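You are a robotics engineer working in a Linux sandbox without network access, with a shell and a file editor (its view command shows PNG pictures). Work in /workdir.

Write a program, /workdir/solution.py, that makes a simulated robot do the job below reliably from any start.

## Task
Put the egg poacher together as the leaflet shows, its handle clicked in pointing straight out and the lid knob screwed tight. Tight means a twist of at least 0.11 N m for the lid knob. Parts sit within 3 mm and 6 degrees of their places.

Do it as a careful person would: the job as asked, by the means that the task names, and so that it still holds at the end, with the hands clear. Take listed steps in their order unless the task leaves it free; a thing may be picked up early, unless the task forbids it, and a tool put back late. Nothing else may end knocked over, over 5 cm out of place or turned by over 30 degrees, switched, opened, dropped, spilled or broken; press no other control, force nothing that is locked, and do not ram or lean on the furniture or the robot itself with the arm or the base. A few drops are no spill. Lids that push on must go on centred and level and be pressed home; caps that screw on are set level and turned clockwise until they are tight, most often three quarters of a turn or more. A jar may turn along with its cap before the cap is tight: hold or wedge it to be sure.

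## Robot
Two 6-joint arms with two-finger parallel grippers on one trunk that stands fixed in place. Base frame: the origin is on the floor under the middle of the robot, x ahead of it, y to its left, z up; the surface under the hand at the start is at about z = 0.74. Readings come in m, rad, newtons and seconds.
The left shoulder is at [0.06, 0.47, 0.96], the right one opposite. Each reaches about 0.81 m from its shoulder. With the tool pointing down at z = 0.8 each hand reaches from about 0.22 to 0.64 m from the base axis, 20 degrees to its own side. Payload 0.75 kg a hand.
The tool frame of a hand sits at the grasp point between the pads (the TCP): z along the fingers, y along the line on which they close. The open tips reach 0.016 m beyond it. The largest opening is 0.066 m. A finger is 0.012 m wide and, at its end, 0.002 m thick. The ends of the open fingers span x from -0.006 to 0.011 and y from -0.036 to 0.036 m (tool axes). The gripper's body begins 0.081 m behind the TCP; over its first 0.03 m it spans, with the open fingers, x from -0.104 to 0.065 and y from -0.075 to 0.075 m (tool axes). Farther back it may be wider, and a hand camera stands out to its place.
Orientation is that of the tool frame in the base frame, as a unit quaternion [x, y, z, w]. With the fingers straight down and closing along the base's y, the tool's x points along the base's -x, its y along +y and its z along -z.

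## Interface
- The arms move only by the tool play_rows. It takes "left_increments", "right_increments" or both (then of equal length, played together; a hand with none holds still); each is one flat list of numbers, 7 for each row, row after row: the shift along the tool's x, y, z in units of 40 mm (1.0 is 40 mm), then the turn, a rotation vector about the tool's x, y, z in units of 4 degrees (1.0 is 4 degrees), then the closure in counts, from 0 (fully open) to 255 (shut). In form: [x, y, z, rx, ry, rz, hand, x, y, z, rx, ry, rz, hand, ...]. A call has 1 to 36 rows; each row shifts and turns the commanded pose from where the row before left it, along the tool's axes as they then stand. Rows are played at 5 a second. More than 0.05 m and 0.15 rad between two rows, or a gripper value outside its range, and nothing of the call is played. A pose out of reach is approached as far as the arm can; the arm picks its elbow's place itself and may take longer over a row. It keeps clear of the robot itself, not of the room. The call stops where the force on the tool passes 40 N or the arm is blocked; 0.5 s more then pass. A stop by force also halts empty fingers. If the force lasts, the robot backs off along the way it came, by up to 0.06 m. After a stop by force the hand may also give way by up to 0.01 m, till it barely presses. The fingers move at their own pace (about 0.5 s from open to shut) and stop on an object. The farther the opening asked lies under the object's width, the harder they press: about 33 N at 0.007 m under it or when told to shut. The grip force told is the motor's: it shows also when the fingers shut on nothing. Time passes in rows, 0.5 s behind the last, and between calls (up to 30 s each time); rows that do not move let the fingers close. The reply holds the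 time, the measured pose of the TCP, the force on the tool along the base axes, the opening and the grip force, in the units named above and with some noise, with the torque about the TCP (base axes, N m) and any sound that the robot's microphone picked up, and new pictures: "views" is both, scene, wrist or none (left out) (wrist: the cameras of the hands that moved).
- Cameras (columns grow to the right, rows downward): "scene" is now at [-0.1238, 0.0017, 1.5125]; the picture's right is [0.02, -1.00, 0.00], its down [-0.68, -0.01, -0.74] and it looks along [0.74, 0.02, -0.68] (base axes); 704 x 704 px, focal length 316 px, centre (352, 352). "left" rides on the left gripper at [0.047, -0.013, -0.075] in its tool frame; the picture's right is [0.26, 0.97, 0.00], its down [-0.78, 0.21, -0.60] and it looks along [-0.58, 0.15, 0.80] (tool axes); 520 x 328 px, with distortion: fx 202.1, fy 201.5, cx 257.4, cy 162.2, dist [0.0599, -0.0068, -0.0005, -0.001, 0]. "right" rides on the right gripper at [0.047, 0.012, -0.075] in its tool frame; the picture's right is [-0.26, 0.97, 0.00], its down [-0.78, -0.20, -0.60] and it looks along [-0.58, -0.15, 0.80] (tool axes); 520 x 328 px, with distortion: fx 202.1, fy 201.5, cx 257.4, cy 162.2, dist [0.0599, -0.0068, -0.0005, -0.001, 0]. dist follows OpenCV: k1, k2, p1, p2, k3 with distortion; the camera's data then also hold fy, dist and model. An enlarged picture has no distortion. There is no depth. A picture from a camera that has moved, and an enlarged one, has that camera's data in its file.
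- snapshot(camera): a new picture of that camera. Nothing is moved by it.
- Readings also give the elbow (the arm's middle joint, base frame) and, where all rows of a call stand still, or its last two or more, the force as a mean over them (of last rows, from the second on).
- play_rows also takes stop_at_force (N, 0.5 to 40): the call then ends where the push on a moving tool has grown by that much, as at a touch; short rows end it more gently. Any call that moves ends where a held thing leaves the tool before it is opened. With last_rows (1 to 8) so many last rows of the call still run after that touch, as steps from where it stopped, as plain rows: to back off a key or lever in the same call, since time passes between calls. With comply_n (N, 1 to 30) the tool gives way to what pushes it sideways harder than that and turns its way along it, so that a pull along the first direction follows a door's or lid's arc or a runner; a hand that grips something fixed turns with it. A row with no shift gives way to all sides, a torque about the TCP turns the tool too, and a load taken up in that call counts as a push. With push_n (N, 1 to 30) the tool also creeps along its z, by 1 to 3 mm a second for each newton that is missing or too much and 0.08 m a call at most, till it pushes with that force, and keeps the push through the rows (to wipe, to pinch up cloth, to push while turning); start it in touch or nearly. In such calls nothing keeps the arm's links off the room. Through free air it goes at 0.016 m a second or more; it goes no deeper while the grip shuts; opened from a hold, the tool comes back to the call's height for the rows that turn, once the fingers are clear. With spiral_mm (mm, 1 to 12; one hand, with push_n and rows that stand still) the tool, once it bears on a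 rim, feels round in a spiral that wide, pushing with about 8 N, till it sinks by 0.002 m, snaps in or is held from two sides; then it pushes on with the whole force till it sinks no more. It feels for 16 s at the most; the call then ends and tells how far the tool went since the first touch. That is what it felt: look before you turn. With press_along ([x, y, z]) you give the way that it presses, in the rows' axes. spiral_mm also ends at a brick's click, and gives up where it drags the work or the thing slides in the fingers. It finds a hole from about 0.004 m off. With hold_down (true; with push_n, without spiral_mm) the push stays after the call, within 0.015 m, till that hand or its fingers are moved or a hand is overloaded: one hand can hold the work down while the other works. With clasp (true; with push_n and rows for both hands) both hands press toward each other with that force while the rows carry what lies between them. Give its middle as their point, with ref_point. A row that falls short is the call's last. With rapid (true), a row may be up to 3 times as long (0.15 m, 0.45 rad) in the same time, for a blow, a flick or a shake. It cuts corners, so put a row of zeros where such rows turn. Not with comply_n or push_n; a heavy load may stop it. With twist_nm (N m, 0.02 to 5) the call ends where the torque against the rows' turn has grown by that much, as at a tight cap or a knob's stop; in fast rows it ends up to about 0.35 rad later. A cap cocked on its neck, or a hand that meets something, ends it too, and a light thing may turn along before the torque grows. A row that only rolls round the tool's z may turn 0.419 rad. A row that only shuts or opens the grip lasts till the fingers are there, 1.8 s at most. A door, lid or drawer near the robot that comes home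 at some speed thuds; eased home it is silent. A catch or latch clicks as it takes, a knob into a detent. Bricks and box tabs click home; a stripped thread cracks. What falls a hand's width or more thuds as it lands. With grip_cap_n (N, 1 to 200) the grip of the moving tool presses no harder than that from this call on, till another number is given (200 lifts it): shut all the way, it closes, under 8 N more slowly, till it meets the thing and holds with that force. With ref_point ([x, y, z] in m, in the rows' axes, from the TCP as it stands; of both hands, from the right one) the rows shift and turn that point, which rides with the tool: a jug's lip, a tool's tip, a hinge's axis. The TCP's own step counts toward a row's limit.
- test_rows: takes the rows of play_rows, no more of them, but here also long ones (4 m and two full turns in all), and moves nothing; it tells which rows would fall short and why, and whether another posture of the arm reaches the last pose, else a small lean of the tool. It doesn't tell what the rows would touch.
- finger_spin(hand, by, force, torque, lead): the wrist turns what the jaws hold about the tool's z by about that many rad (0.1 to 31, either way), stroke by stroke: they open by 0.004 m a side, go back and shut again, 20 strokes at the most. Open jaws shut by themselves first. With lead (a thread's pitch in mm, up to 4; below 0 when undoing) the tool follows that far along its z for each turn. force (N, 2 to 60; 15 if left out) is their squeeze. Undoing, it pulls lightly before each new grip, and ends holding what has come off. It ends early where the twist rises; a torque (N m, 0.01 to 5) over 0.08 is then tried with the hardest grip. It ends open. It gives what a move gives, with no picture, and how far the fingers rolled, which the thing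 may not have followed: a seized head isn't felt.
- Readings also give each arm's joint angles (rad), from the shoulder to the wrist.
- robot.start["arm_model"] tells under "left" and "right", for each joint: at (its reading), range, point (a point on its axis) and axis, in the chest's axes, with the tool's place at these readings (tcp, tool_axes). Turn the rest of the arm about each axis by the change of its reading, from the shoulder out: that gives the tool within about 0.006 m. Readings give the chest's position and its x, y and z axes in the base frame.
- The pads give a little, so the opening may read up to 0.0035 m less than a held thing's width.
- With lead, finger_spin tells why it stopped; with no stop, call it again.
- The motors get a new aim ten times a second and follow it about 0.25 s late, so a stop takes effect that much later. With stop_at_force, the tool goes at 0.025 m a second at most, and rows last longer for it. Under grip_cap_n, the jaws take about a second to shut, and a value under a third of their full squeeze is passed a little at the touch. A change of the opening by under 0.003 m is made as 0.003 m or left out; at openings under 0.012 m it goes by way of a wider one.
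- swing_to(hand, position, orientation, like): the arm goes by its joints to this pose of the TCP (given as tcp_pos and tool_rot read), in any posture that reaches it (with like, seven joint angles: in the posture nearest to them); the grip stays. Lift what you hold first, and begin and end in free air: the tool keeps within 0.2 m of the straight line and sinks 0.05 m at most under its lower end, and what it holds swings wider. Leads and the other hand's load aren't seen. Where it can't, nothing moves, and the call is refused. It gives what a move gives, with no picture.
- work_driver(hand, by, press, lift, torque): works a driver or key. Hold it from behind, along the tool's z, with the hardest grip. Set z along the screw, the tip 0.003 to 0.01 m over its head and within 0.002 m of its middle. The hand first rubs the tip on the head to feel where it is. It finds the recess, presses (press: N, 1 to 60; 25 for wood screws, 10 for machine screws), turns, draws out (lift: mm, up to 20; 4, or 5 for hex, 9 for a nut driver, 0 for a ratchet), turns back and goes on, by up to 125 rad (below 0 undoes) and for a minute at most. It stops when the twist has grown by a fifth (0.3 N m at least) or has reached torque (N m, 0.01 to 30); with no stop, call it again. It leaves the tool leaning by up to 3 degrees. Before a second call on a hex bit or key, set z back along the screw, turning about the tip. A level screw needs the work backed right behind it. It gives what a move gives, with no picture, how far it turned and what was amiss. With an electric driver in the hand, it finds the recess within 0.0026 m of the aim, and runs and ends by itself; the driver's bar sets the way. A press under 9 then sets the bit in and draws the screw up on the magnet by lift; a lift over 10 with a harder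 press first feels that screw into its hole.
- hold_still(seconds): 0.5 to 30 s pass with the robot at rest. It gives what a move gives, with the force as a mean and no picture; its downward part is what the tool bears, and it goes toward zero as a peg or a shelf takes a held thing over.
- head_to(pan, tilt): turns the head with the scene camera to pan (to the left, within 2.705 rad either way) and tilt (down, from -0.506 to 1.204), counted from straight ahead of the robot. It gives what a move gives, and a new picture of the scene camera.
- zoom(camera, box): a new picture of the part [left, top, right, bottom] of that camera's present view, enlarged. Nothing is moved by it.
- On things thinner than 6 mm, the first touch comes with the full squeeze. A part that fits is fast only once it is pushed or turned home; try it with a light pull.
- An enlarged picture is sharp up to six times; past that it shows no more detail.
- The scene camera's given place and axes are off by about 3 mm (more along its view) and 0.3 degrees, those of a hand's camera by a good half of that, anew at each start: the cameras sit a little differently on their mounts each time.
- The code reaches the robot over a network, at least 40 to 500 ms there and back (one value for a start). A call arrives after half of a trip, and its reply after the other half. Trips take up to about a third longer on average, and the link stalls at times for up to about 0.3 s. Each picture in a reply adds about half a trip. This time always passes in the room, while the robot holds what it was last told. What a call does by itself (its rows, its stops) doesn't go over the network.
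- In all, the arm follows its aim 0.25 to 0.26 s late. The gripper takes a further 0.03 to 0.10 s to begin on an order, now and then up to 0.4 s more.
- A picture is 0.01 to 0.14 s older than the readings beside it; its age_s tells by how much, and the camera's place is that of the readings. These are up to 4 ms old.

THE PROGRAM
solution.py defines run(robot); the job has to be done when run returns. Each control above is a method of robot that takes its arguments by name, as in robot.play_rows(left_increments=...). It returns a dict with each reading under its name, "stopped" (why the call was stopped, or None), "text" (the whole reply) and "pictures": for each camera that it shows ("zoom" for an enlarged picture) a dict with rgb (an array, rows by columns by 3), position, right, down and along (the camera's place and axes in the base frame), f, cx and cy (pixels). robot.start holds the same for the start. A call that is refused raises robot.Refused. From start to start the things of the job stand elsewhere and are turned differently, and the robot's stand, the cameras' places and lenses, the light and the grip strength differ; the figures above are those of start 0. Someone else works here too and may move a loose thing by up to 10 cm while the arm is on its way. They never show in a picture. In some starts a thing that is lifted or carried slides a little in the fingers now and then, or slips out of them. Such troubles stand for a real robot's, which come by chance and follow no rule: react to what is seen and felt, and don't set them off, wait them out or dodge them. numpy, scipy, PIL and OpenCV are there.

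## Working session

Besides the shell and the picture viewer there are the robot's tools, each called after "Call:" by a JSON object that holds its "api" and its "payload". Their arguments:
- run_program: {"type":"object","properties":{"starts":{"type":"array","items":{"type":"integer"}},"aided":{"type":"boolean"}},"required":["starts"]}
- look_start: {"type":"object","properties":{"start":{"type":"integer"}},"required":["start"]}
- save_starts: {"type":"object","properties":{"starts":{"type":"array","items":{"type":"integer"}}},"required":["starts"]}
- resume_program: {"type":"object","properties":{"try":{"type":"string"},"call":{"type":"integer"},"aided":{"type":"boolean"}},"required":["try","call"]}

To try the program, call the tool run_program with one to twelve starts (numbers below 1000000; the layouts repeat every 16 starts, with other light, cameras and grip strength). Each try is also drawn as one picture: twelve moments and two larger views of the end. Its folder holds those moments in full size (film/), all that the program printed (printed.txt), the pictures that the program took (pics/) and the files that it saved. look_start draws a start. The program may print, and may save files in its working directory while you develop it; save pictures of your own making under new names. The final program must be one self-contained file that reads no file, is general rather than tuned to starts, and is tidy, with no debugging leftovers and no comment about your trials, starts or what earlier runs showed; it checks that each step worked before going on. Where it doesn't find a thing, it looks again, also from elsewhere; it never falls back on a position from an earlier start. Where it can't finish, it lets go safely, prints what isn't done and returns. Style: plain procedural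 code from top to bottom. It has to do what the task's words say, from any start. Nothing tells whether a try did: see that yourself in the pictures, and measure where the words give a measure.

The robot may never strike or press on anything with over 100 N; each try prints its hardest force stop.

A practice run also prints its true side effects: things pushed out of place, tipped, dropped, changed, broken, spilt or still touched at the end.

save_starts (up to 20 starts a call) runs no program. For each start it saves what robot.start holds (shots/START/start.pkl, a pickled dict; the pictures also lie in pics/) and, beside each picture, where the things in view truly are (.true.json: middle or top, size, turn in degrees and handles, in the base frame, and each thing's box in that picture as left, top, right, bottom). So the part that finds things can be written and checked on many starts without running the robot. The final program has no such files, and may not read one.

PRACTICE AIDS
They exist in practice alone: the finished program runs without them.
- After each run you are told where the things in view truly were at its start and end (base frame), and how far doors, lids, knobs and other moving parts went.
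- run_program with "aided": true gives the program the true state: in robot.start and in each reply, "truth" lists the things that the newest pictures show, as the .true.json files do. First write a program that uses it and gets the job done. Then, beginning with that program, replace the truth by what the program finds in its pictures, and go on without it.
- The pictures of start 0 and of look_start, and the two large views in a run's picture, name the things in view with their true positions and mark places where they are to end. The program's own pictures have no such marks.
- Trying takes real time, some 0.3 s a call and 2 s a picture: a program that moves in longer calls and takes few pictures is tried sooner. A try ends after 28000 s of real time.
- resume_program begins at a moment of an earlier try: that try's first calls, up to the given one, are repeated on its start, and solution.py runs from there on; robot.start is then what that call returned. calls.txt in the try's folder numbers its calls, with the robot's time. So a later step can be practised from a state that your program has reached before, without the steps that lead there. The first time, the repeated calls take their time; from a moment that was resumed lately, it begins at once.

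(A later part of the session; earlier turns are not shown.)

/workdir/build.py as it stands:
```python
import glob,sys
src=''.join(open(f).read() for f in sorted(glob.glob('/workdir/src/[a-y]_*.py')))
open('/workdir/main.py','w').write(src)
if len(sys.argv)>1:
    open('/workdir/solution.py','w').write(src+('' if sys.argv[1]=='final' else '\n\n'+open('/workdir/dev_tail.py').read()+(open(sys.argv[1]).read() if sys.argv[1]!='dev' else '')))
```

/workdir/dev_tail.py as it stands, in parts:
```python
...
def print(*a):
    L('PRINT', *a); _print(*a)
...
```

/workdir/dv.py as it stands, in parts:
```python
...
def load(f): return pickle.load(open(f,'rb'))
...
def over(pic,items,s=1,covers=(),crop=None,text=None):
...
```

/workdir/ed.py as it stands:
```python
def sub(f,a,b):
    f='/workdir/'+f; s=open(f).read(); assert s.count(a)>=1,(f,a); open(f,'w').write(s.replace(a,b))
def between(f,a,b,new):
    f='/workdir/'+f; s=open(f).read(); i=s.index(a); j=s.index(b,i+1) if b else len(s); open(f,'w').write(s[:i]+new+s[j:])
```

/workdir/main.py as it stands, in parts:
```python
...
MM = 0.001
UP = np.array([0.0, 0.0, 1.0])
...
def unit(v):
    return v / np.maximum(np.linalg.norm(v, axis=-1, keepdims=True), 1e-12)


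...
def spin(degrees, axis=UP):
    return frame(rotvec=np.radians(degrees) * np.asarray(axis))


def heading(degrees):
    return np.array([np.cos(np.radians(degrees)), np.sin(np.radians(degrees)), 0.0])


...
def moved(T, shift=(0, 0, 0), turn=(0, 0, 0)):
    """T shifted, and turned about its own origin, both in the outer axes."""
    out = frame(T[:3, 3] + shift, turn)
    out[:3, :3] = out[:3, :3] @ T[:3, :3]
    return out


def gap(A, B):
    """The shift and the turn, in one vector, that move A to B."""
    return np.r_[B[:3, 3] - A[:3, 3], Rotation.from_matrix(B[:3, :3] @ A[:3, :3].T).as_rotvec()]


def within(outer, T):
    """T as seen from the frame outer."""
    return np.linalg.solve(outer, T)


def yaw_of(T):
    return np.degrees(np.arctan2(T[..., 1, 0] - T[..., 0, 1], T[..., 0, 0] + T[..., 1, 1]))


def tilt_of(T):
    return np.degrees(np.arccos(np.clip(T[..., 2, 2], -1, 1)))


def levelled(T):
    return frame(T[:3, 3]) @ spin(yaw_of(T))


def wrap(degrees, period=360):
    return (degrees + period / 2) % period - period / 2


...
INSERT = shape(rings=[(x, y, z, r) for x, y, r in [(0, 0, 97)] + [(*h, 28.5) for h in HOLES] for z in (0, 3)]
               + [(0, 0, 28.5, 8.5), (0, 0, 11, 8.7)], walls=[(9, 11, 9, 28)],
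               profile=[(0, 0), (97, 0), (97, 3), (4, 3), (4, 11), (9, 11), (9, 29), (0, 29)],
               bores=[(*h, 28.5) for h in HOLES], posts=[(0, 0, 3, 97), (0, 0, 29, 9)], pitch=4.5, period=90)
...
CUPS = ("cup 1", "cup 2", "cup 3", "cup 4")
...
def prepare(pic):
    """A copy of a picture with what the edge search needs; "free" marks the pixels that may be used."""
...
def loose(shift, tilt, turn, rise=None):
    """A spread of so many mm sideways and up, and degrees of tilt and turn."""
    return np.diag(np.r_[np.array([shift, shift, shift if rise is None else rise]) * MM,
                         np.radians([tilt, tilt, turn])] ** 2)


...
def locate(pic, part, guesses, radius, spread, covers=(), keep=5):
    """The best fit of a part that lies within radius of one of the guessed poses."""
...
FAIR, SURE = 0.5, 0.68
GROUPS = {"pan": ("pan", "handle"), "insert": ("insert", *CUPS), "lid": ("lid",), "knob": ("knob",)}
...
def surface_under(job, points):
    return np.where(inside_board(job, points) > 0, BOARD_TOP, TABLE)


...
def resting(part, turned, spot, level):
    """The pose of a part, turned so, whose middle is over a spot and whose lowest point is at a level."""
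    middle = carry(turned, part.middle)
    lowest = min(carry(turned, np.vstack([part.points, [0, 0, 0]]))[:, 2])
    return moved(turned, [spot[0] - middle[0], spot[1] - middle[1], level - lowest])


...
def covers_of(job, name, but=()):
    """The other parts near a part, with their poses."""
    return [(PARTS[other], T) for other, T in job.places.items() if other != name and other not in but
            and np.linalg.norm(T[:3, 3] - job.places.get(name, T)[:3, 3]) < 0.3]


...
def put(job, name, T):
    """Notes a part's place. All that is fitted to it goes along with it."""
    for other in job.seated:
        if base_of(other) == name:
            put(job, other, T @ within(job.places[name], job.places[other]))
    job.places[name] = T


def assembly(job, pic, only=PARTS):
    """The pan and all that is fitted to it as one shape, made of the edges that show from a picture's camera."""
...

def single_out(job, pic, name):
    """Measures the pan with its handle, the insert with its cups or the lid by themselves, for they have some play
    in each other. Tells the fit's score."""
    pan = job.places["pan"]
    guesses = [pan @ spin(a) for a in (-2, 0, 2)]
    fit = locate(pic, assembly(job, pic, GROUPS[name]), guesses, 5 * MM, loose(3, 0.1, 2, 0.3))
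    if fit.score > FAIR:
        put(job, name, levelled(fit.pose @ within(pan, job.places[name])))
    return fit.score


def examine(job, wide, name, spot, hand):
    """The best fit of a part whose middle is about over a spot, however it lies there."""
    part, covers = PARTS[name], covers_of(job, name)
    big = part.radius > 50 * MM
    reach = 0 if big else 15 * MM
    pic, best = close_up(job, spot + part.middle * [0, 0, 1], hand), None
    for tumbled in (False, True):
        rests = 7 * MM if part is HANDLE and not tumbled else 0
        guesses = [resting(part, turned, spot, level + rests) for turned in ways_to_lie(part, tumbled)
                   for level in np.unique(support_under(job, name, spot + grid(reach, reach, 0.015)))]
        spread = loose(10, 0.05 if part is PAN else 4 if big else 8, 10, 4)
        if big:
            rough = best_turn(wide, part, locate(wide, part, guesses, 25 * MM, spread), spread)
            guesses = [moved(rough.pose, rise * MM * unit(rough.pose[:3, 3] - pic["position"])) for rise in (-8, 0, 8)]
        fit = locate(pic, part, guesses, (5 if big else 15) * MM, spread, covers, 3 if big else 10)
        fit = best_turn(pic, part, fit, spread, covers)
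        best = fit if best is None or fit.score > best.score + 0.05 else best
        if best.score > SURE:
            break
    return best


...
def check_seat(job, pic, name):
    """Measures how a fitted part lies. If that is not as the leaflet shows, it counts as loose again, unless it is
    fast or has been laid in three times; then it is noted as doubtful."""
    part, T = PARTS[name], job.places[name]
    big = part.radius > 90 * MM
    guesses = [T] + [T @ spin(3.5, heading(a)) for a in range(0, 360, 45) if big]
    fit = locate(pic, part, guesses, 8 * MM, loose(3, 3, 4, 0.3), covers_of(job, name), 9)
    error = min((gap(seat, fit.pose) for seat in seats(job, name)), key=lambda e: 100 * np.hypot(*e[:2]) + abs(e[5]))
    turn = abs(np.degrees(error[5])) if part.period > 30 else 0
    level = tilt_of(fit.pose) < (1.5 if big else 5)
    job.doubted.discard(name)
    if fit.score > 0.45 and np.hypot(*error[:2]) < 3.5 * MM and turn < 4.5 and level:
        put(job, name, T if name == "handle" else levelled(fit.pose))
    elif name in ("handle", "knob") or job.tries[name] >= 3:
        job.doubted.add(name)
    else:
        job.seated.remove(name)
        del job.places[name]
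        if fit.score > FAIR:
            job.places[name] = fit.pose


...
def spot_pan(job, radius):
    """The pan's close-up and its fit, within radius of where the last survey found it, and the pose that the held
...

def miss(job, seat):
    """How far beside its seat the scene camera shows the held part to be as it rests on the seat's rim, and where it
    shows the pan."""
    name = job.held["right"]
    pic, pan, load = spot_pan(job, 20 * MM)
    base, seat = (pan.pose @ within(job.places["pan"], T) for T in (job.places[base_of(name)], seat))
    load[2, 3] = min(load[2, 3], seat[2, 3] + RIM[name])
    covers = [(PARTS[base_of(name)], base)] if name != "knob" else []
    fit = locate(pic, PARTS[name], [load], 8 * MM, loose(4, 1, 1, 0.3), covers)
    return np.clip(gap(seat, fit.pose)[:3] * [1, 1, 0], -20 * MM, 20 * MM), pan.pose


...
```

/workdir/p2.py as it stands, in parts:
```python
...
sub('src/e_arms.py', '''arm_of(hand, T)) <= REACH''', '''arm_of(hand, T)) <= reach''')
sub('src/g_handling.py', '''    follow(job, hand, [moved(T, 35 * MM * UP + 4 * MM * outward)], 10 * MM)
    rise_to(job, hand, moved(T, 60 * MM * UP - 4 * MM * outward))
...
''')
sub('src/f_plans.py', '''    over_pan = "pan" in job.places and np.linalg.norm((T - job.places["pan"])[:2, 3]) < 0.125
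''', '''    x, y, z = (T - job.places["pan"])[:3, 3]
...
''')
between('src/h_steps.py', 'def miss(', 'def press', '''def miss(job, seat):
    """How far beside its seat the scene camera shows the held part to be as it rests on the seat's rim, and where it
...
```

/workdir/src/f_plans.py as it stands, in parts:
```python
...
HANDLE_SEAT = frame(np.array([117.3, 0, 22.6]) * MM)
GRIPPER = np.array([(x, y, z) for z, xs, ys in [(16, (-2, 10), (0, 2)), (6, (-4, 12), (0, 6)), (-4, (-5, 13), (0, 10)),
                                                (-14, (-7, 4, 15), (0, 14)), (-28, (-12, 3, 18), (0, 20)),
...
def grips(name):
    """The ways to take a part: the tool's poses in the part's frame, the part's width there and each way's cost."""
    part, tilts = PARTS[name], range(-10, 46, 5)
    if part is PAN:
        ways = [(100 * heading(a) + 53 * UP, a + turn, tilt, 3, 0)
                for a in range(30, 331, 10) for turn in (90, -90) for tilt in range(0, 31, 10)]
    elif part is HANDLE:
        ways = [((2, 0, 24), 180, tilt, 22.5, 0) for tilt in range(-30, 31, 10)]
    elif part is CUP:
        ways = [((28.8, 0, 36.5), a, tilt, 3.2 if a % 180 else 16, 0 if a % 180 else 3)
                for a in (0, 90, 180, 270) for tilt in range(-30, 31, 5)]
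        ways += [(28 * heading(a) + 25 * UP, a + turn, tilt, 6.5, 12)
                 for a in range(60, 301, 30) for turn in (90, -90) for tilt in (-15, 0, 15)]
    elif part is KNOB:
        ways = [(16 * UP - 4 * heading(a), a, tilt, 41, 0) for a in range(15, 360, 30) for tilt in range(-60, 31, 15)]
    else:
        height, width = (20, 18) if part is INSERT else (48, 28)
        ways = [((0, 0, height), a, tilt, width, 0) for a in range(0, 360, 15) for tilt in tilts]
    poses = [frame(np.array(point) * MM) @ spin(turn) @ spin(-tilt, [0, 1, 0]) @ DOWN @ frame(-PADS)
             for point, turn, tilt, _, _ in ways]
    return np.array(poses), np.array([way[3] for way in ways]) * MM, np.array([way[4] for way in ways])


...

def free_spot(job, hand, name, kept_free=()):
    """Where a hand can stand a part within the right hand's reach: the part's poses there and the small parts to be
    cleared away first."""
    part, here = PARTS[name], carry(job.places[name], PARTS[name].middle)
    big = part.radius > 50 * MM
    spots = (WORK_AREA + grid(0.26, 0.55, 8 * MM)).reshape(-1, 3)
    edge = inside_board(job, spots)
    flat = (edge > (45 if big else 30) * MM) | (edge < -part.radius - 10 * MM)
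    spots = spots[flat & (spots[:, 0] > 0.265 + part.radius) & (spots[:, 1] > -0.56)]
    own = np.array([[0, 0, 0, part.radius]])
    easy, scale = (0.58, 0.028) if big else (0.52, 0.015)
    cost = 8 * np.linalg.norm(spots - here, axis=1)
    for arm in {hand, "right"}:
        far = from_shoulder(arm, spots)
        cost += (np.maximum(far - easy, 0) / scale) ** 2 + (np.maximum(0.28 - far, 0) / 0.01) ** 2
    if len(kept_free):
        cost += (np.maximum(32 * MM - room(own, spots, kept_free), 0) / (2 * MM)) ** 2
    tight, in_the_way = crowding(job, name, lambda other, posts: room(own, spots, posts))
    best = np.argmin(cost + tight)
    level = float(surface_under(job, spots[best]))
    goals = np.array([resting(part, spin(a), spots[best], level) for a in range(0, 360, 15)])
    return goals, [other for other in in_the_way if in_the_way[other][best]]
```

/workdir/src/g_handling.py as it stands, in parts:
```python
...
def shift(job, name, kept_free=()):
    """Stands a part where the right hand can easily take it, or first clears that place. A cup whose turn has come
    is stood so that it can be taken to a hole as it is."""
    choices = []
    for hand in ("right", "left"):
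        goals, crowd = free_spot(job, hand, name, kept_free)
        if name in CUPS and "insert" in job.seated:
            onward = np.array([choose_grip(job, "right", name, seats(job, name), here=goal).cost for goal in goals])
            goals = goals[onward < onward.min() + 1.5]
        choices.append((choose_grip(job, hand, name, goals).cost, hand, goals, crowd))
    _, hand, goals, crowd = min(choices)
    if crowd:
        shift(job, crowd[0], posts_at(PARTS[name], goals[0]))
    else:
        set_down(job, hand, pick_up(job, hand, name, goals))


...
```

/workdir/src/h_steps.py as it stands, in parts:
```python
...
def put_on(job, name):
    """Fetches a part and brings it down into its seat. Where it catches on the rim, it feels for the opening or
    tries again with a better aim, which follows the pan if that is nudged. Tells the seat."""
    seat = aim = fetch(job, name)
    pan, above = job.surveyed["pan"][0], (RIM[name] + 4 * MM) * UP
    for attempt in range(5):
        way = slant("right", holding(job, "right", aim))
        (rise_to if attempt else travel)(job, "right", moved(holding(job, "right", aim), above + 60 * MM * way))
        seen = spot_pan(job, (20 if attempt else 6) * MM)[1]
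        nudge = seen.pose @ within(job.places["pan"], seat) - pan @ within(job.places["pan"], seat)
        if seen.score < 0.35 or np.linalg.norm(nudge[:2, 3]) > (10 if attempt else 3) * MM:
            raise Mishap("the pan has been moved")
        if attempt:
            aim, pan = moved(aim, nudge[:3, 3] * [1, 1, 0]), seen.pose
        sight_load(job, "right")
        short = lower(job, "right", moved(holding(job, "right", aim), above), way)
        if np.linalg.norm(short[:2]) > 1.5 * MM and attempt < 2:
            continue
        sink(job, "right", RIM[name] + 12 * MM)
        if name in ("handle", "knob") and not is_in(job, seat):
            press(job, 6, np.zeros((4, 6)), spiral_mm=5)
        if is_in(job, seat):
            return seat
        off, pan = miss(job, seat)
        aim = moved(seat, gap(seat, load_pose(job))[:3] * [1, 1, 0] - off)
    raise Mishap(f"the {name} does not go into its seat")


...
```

```bash
cd /workdir; cat > p3.py <<'EOF'
from ed import *
between('src/d_survey.py', 'def single_out', 'def examine', '''def single_out(job, pic, name):
    """Measures the pan with its handle, the insert with its cups or the lid by themselves, for they have some play
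    in each other. Their turn is changed much only where the picture clearly shows it. Tells the fit's score."""
    pan, part = job.places["pan"], assembly(job, pic, GROUPS[name])
    fit, turned = (locate(pic, part, [pan @ spin(a) for a in turns], 5 * MM, loose(3, 0.1, 2, 0.3), keep=12)
                   for turns in ([0], [-6, -4, -2, 2, 4, 6]))
    fit = turned if turned.score > fit.score + 0.03 else fit
    if fit.score > FAIR:
        put(job, name, levelled(fit.pose @ within(pan, job.places[name])))
    return fit.score


''')
sub('src/d_survey.py', '''    fit = locate(pic, part, guesses, 8 * MM, loose(3, 3, 4, 0.3), covers_of(job, name), 9)
''', '''    guesses += [T @ spin(a) for a in (-8, -4, 4, 8) if part is INSERT]
    fit = locate(pic, part, guesses, 8 * MM, loose(3, 3, 4, 0.3), covers_of(job, name), 9)
''')
sub('src/d_survey.py', "and turn < 4.5 and level:", "and turn < (3 if big else 4.5) and level:")
sub('src/h_steps.py', '''def miss(job, seat):''', '''def twist_of_insert(job, pic, pan, load):
    """By how many degrees the scene camera shows the held insert to be turned farther than the hand takes it to be."""
    guesses = [moved(load, rise * MM * UP) @ spin(a) for rise in (-6, 0, 6) for a in range(-8, 9, 4)]
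    fit = locate(pic, INSERT, guesses, 10 * MM, loose(4, 2, 3), keep=9)
    return np.degrees(gap(load, fit.pose)[5] - gap(job.surveyed["pan"][0], pan.pose)[5]) if fit.score > 0.4 else 0.0


def miss(job, seat):''')
EOF
python3 p3.py; python3 build.py; cat > t19.py <<'EOF'
from dv import *
import main,sys,glob
ims=[]
for d in sorted(glob.glob('runs/026*')+glob.glob('runs/025*')):
    fs=sorted(glob.glob(d+'/d/*.pkl')); fs=[f for f in fs if 'state' not in f]
    k=next(i for i,f in enumerate(fs) if 'sits_insert' in f)
    j=max(i for i in range(k) if 'see_insert' in fs[i]); j=next(i for i in range(j,k) if 'spot' in fs[i])
    x=load(fs[j]); job=SimpleNamespace(**x['job']); job.now=x['now']; pic=prepare(x['pic'])
    main.close_up=lambda *a: pic
    p,pan,ld=spot_pan(job,6*MM); t=time.time(); tw=twist_of_insert(job,p,pan,ld); t=time.time()-t
    fit=locate(pic, INSERT, [moved(ld, rise * MM * UP) @ spin(a) for rise in (-6, 0, 6) for a in range(-8, 9, 4)], 10 * MM, loose(4, 2, 3), keep=9)
    ims.append(over(pic,[(INSERT,fit.pose)]))
    # afterwards
    x=load(fs[k]); job=SimpleNamespace(**x['job']); pic=prepare(x['pic']); y0=yaw_of(job.places['pan']); 
    s=single_out(job,pic,'pan'); check_seat(job,pic,'insert')
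    print(d[5:],f"twist {tw:+.1f} ({fit.score:.2f}, {t:.1f}s) pan {y0:.1f}->{yaw_of(job.places['pan']):.1f} ({s:.2f}) insert rel {wrap(yaw_of(job.places['insert'])-yaw_of(job.places['pan']),90):+.1f}",'insert' in job.seated)
for i,im in enumerate(ims[-6:]): cv2.imwrite(f'/tmp/i{i}.png',im)
EOF
python3 t19.py; python3 mont.py /tmp/m.png 3 460 /tmp/i[0-5].png
```

```text
025_start0 twist +1.4 (0.75, 0.3s) pan -82.9->-82.9 (0.75) insert rel +0.6 True
025_start11 twist +1.8 (0.77, 0.3s) pan -85.5->-85.5 (0.78) insert rel +1.8 True
025_start12 twist -0.0 (0.68, 0.3s) pan -83.3->-83.3 (0.68) insert rel +1.7 True
025_start13 twist +2.1 (0.71, 0.3s) pan -86.5->-86.5 (0.74) insert rel +2.0 True
025_start14 twist +0.5 (0.71, 0.3s) pan -83.3->-83.3 (0.75) insert rel +0.7 True
025_start15 twist +0.3 (0.65, 0.3s) pan -89.1->-89.1 (0.78) insert rel -0.0 True
025_start2 twist -5.6 (0.75, 0.3s) pan -93.1->-93.1 (0.76) insert rel -2.5 True
025_start3 twist +0.2 (0.73, 0.3s) pan -92.1->-92.1 (0.77) insert rel -0.0 True
025_start7 twist -3.7 (0.69, 0.3s) pan -90.5->-84.8 (0.71) insert rel -4.3 False
025_start9 twist -1.6 (0.73, 0.3s) pan -92.9->-92.9 (0.74) insert rel -1.0 True
026_start16 twist +0.0 (0.71, 0.3s) pan -88.1->-88.1 (0.74) insert rel +0.7 True
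026_start17 twist +1.3 (0.69, 0.3s) pan -83.0->-83.0 (0.70) insert rel +1.1 True
026_start18 twist +3.6 (0.72, 0.3s) pan -81.5->-85.8 (0.68) insert rel +3.5 False
026_start19 twist -1.1 (0.74, 0.3s) pan -95.6->-95.4 (0.68) insert rel -0.8 True
026_start20 twist +0.2 (0.70, 0.3s) pan -84.8->-84.8 (0.74) insert rel +0.3 True
026_start21 twist +0.2 (0.72, 0.3s) pan -88.6->-88.6 (0.75) insert rel +0.1 True
026_start22 twist -1.0 (0.72, 0.3s) pan -84.0->-84.0 (0.77) insert rel -1.0 True
026_start23 twist -3.6 (0.73, 0.3s) pan -86.1->-86.1 (0.75) insert rel -3.4 False
026_start24 twist +5.2 (0.73, 0.4s) pan -78.5->-83.4 (0.73) insert rel +4.7 False
026_start25 twist -1.2 (0.70, 0.3s) pan -91.3->-91.3 (0.75) insert rel -0.9 True
026_start26 twist -7.4 (0.74, 0.3s) pan -96.4->-90.2 (0.71) insert rel -8.0 False
026_start27 twist -2.0 (0.70, 0.3s) pan -81.0->-81.0 (0.75) insert rel -0.7 True
```

View /tmp/m.png

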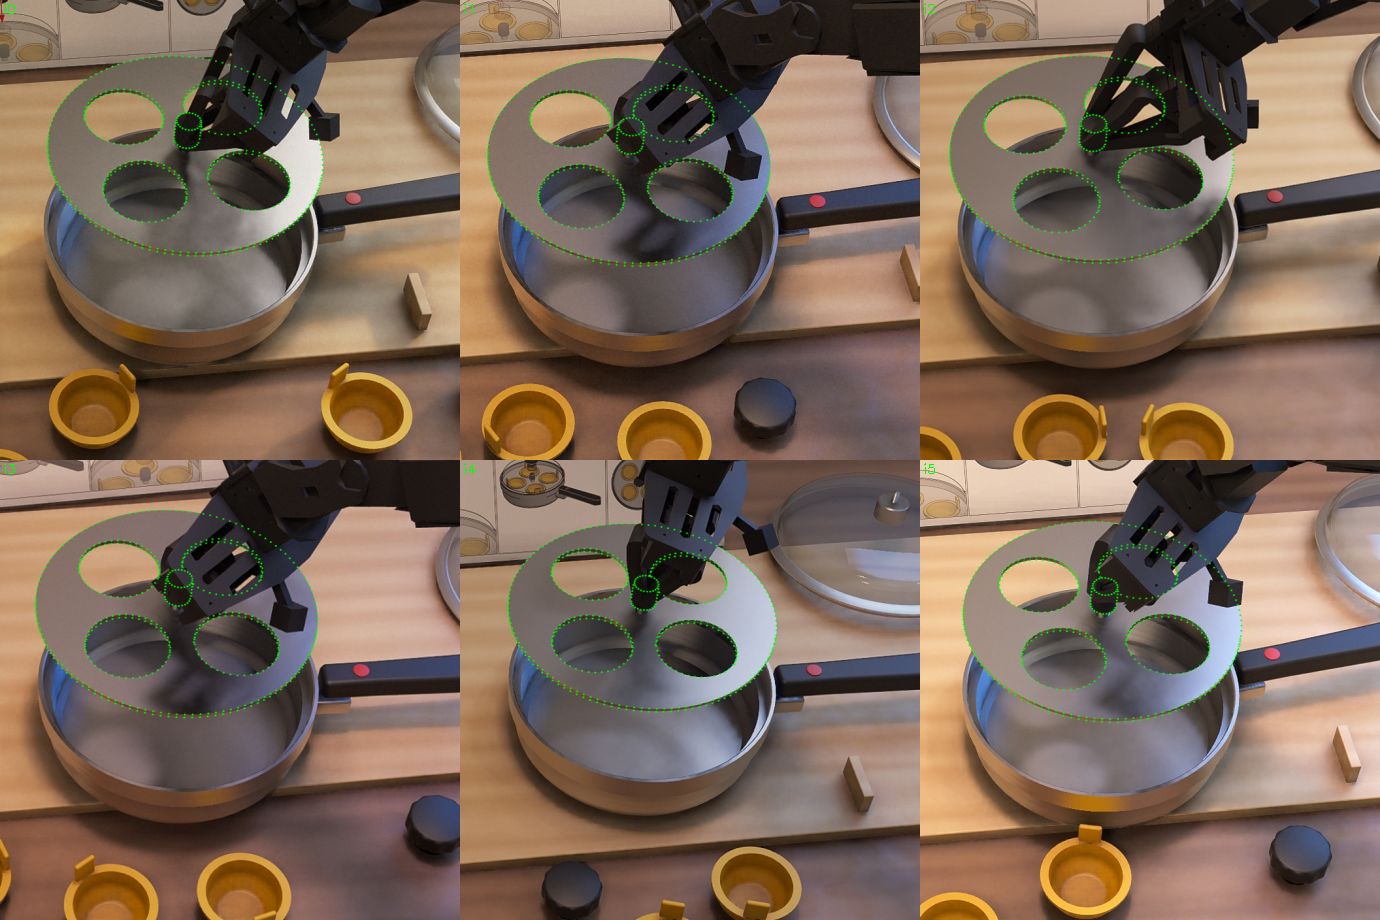

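```bash
cd /workdir; cat > p4.py <<'EOF'
from ed import *
sub('src/h_steps.py', '''        seen = spot_pan(job, (20 if attempt else 6) * MM)[1]
''', '''        pic, seen, load = spot_pan(job, (20 if attempt else 6) * MM)
''')
sub('src/h_steps.py', '''            aim, pan = moved(aim, nudge[:3, 3] * [1, 1, 0]), seen.pose
''', '''            aim, pan = moved(aim, nudge[:3, 3] * [1, 1, 0]), seen.pose
        elif name == "insert":
            back = spin(-twist_of_insert(job, pic, seen, load))
            put(job, "pan", job.places["pan"] @ back)
            seat = aim = seat @ back
''')
sub('src/f_plans.py', '''                 for a in range(60, 301, 30) for turn in (90, -90) for tilt in (-15, 0, 15)]
''', '''                 for a in range(60, 301, 30) for turn in (90, -90) for tilt in (-15, 0, 15)]
        ways += [(13 * UP, a, tilt, 50.5, 0) for a in range(0, 360, 15) for tilt in FROM_BELOW]
''')
sub('src/f_plans.py', '''        ways = [(16 * UP - 4 * heading(a), a, tilt, 41, 0) for a in range(15, 360, 30) for tilt in range(-60, 31, 15)]
''', '''        ways = [(16 * UP - 4 * heading(a) * (abs(tilt) < 40), a, tilt, 41, 0)
                for a in range(15, 360, 30) for tilt in (*range(-60, 61, 15), *FROM_BELOW)]
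''')
sub('src/f_plans.py', '''GRIPPER = np''', '''FROM_BELOW = (-150, -135, -120, 120, 135, 150)
GRIPPER = np''')
sub('src/f_plans.py', '''def free_spot(''', '''def righted(T):
    """The turn in which to put down a part that lies as T. One that is upside down can only be laid on its side."""
    return moved(T, -T[:3, 3], np.radians(85) * unit(np.cross(T[:3, 2], UP))) if tilt_of(T) > 110 else np.eye(4)


def free_spot(''')
sub('src/f_plans.py', '''    level = float(surface_under(job, spots[best]))
    goals = np.array([resting(part, spin(a), spots[best], level) for a in range(0, 360, 15)])
''', '''    level, turned = float(surface_under(job, spots[best])), righted(job.places[name])
    goals = np.array([resting(part, spin(a) @ turned, spots[best], level) for a in range(0, 360, 15)])
''')
sub('src/g_handling.py', '''if name in CUPS and "insert" in job.seated:''', '''if name in CUPS and "insert" in job.seated and tilt_of(goals[0]) < 1:''')
EOF
python3 p4.py; cat build.py; cat x5.py | head -30; python3 -c "
import pickle
s=pickle.load(open('shots/0/start.pkl','rb'))
for j in s['arm_model']['right']['joints'] if 'joints' in s['arm_model']['right'] else [s['arm_model']['right']]: print(j)
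" | cut -c1-1500
```

```text
import glob,sys
src=''.join(open(f).read() for f in sorted(glob.glob('/workdir/src/[a-y]_*.py')))
open('/workdir/main.py','w').write(src)
if len(sys.argv)>1:
    open('/workdir/solution.py','w').write(src+('' if sys.argv[1]=='final' else '\n\n'+open('/workdir/dev_tail.py').read()+(open(sys.argv[1]).read() if sys.argv[1]!='dev' else '')))

def _run(robot):
    job = begin(robot); survey(job)
    for name in ('cup 1', 'cup 3', 'knob', 'handle', 'lid', 'insert', 'pan'):
        old = job.places.pop(name); t0 = time.time()
        ok = find_from_elsewhere(job, name)
        L('RESULT', name, ok, _show(old), '|', _show(job.places[name]) if ok else '', f'{time.time()-t0:.0f}s')
        job.places[name] = old
{'at': [0.72623, 0.19234, 0.0, 1.46224, 0.00157, 1.50308, 0.72117], 'range': [[-3.05433, 3.05433], [-1.81514, 1.22173], [0.0, 0.0], [0.03491, 3.10669], [-3.05433, 3.05433], [-1.8326, 2.19911], [-3.05433, 3.05433]], 'point': [[0.06, -0.47, -0.048], [0.06, -0.47, 0.0], [0.06, -0.47, 0.0], [0.1466, -0.3931, 0.2831], [0.2956, -0.2607, 0.2664], [0.3701, -0.1946, 0.258], [0.3687, -0.1956, 0.1533]], 'axis': [[0.0, 0.0, 1.0], [-0.6641, 0.7477, 0.0], [0.0, 0.0, 0.0], [-0.6641, 0.7477, 0.0], [0.745, 0.6618, -0.0836], [-0.664, 0.7477, 0.0016], [-0.0131, -0.0094, -0.9999]], 'slides': [False, False, False, False, False, False, False], 'tcp': [0.3676, -0.1965, 0.0583], 'tool_axes': [[-0.9999, -0.0041, 0.0123], [-0.0042, 0.9999, -0.0094], [-0.0123, -0.0094, -0.9999]]}
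```

```bash
cd /workdir && ls && wc -l src/*.py && cat build.py
```

```text
__pycache__
build.py
cl.sh
corr.pkl
dev_tail.py
dv.py
ed.py
fl.sh
g1.py
g2.py
g3.py
g4.py
g5.py
g6.py
g7.py
g8.py
g9.py
geo.py
iy.py
k1.py
k2.py
kin.py
kn.py
lg.sh
lib.py
main.py
mont.py
ov.py
p1.py
p2.py
p3.py
p4.py
pics
rs.py
runs
shots
solution.py
src
st.py
start0
t1.py
t10.py
t11.py
t12.py
t13.py
t14.py
t15.py
t16.py
t17.py
t18.py
t19.py
t2.py
t3.py
t4.py
t5.py
t6.py
t7.py
t8.py
t9.py
tr.py
vis.py
vision.py
x1.py
x2.py
x3.py
x4.py
x5.py
   76 src/a_poses.py
  130 src/b_shapes.py
  168 src/c_pictures.py
  278 src/d_survey.py
  312 src/e_arms.py
  173 src/f_plans.py
  105 src/g_handling.py
  265 src/h_steps.py
 1507 total
import glob,sys
src=''.join(open(f).read() for f in sorted(glob.glob('/workdir/src/[a-y]_*.py')))
open('/workdir/main.py','w').write(src)
if len(sys.argv)>1:
    open('/workdir/solution.py','w').write(src+('' if sys.argv[1]=='final' else '\n\n'+open('/workdir/dev_tail.py').read()+(open(sys.argv[1]).read() if sys.argv[1]!='dev' else '')))
```

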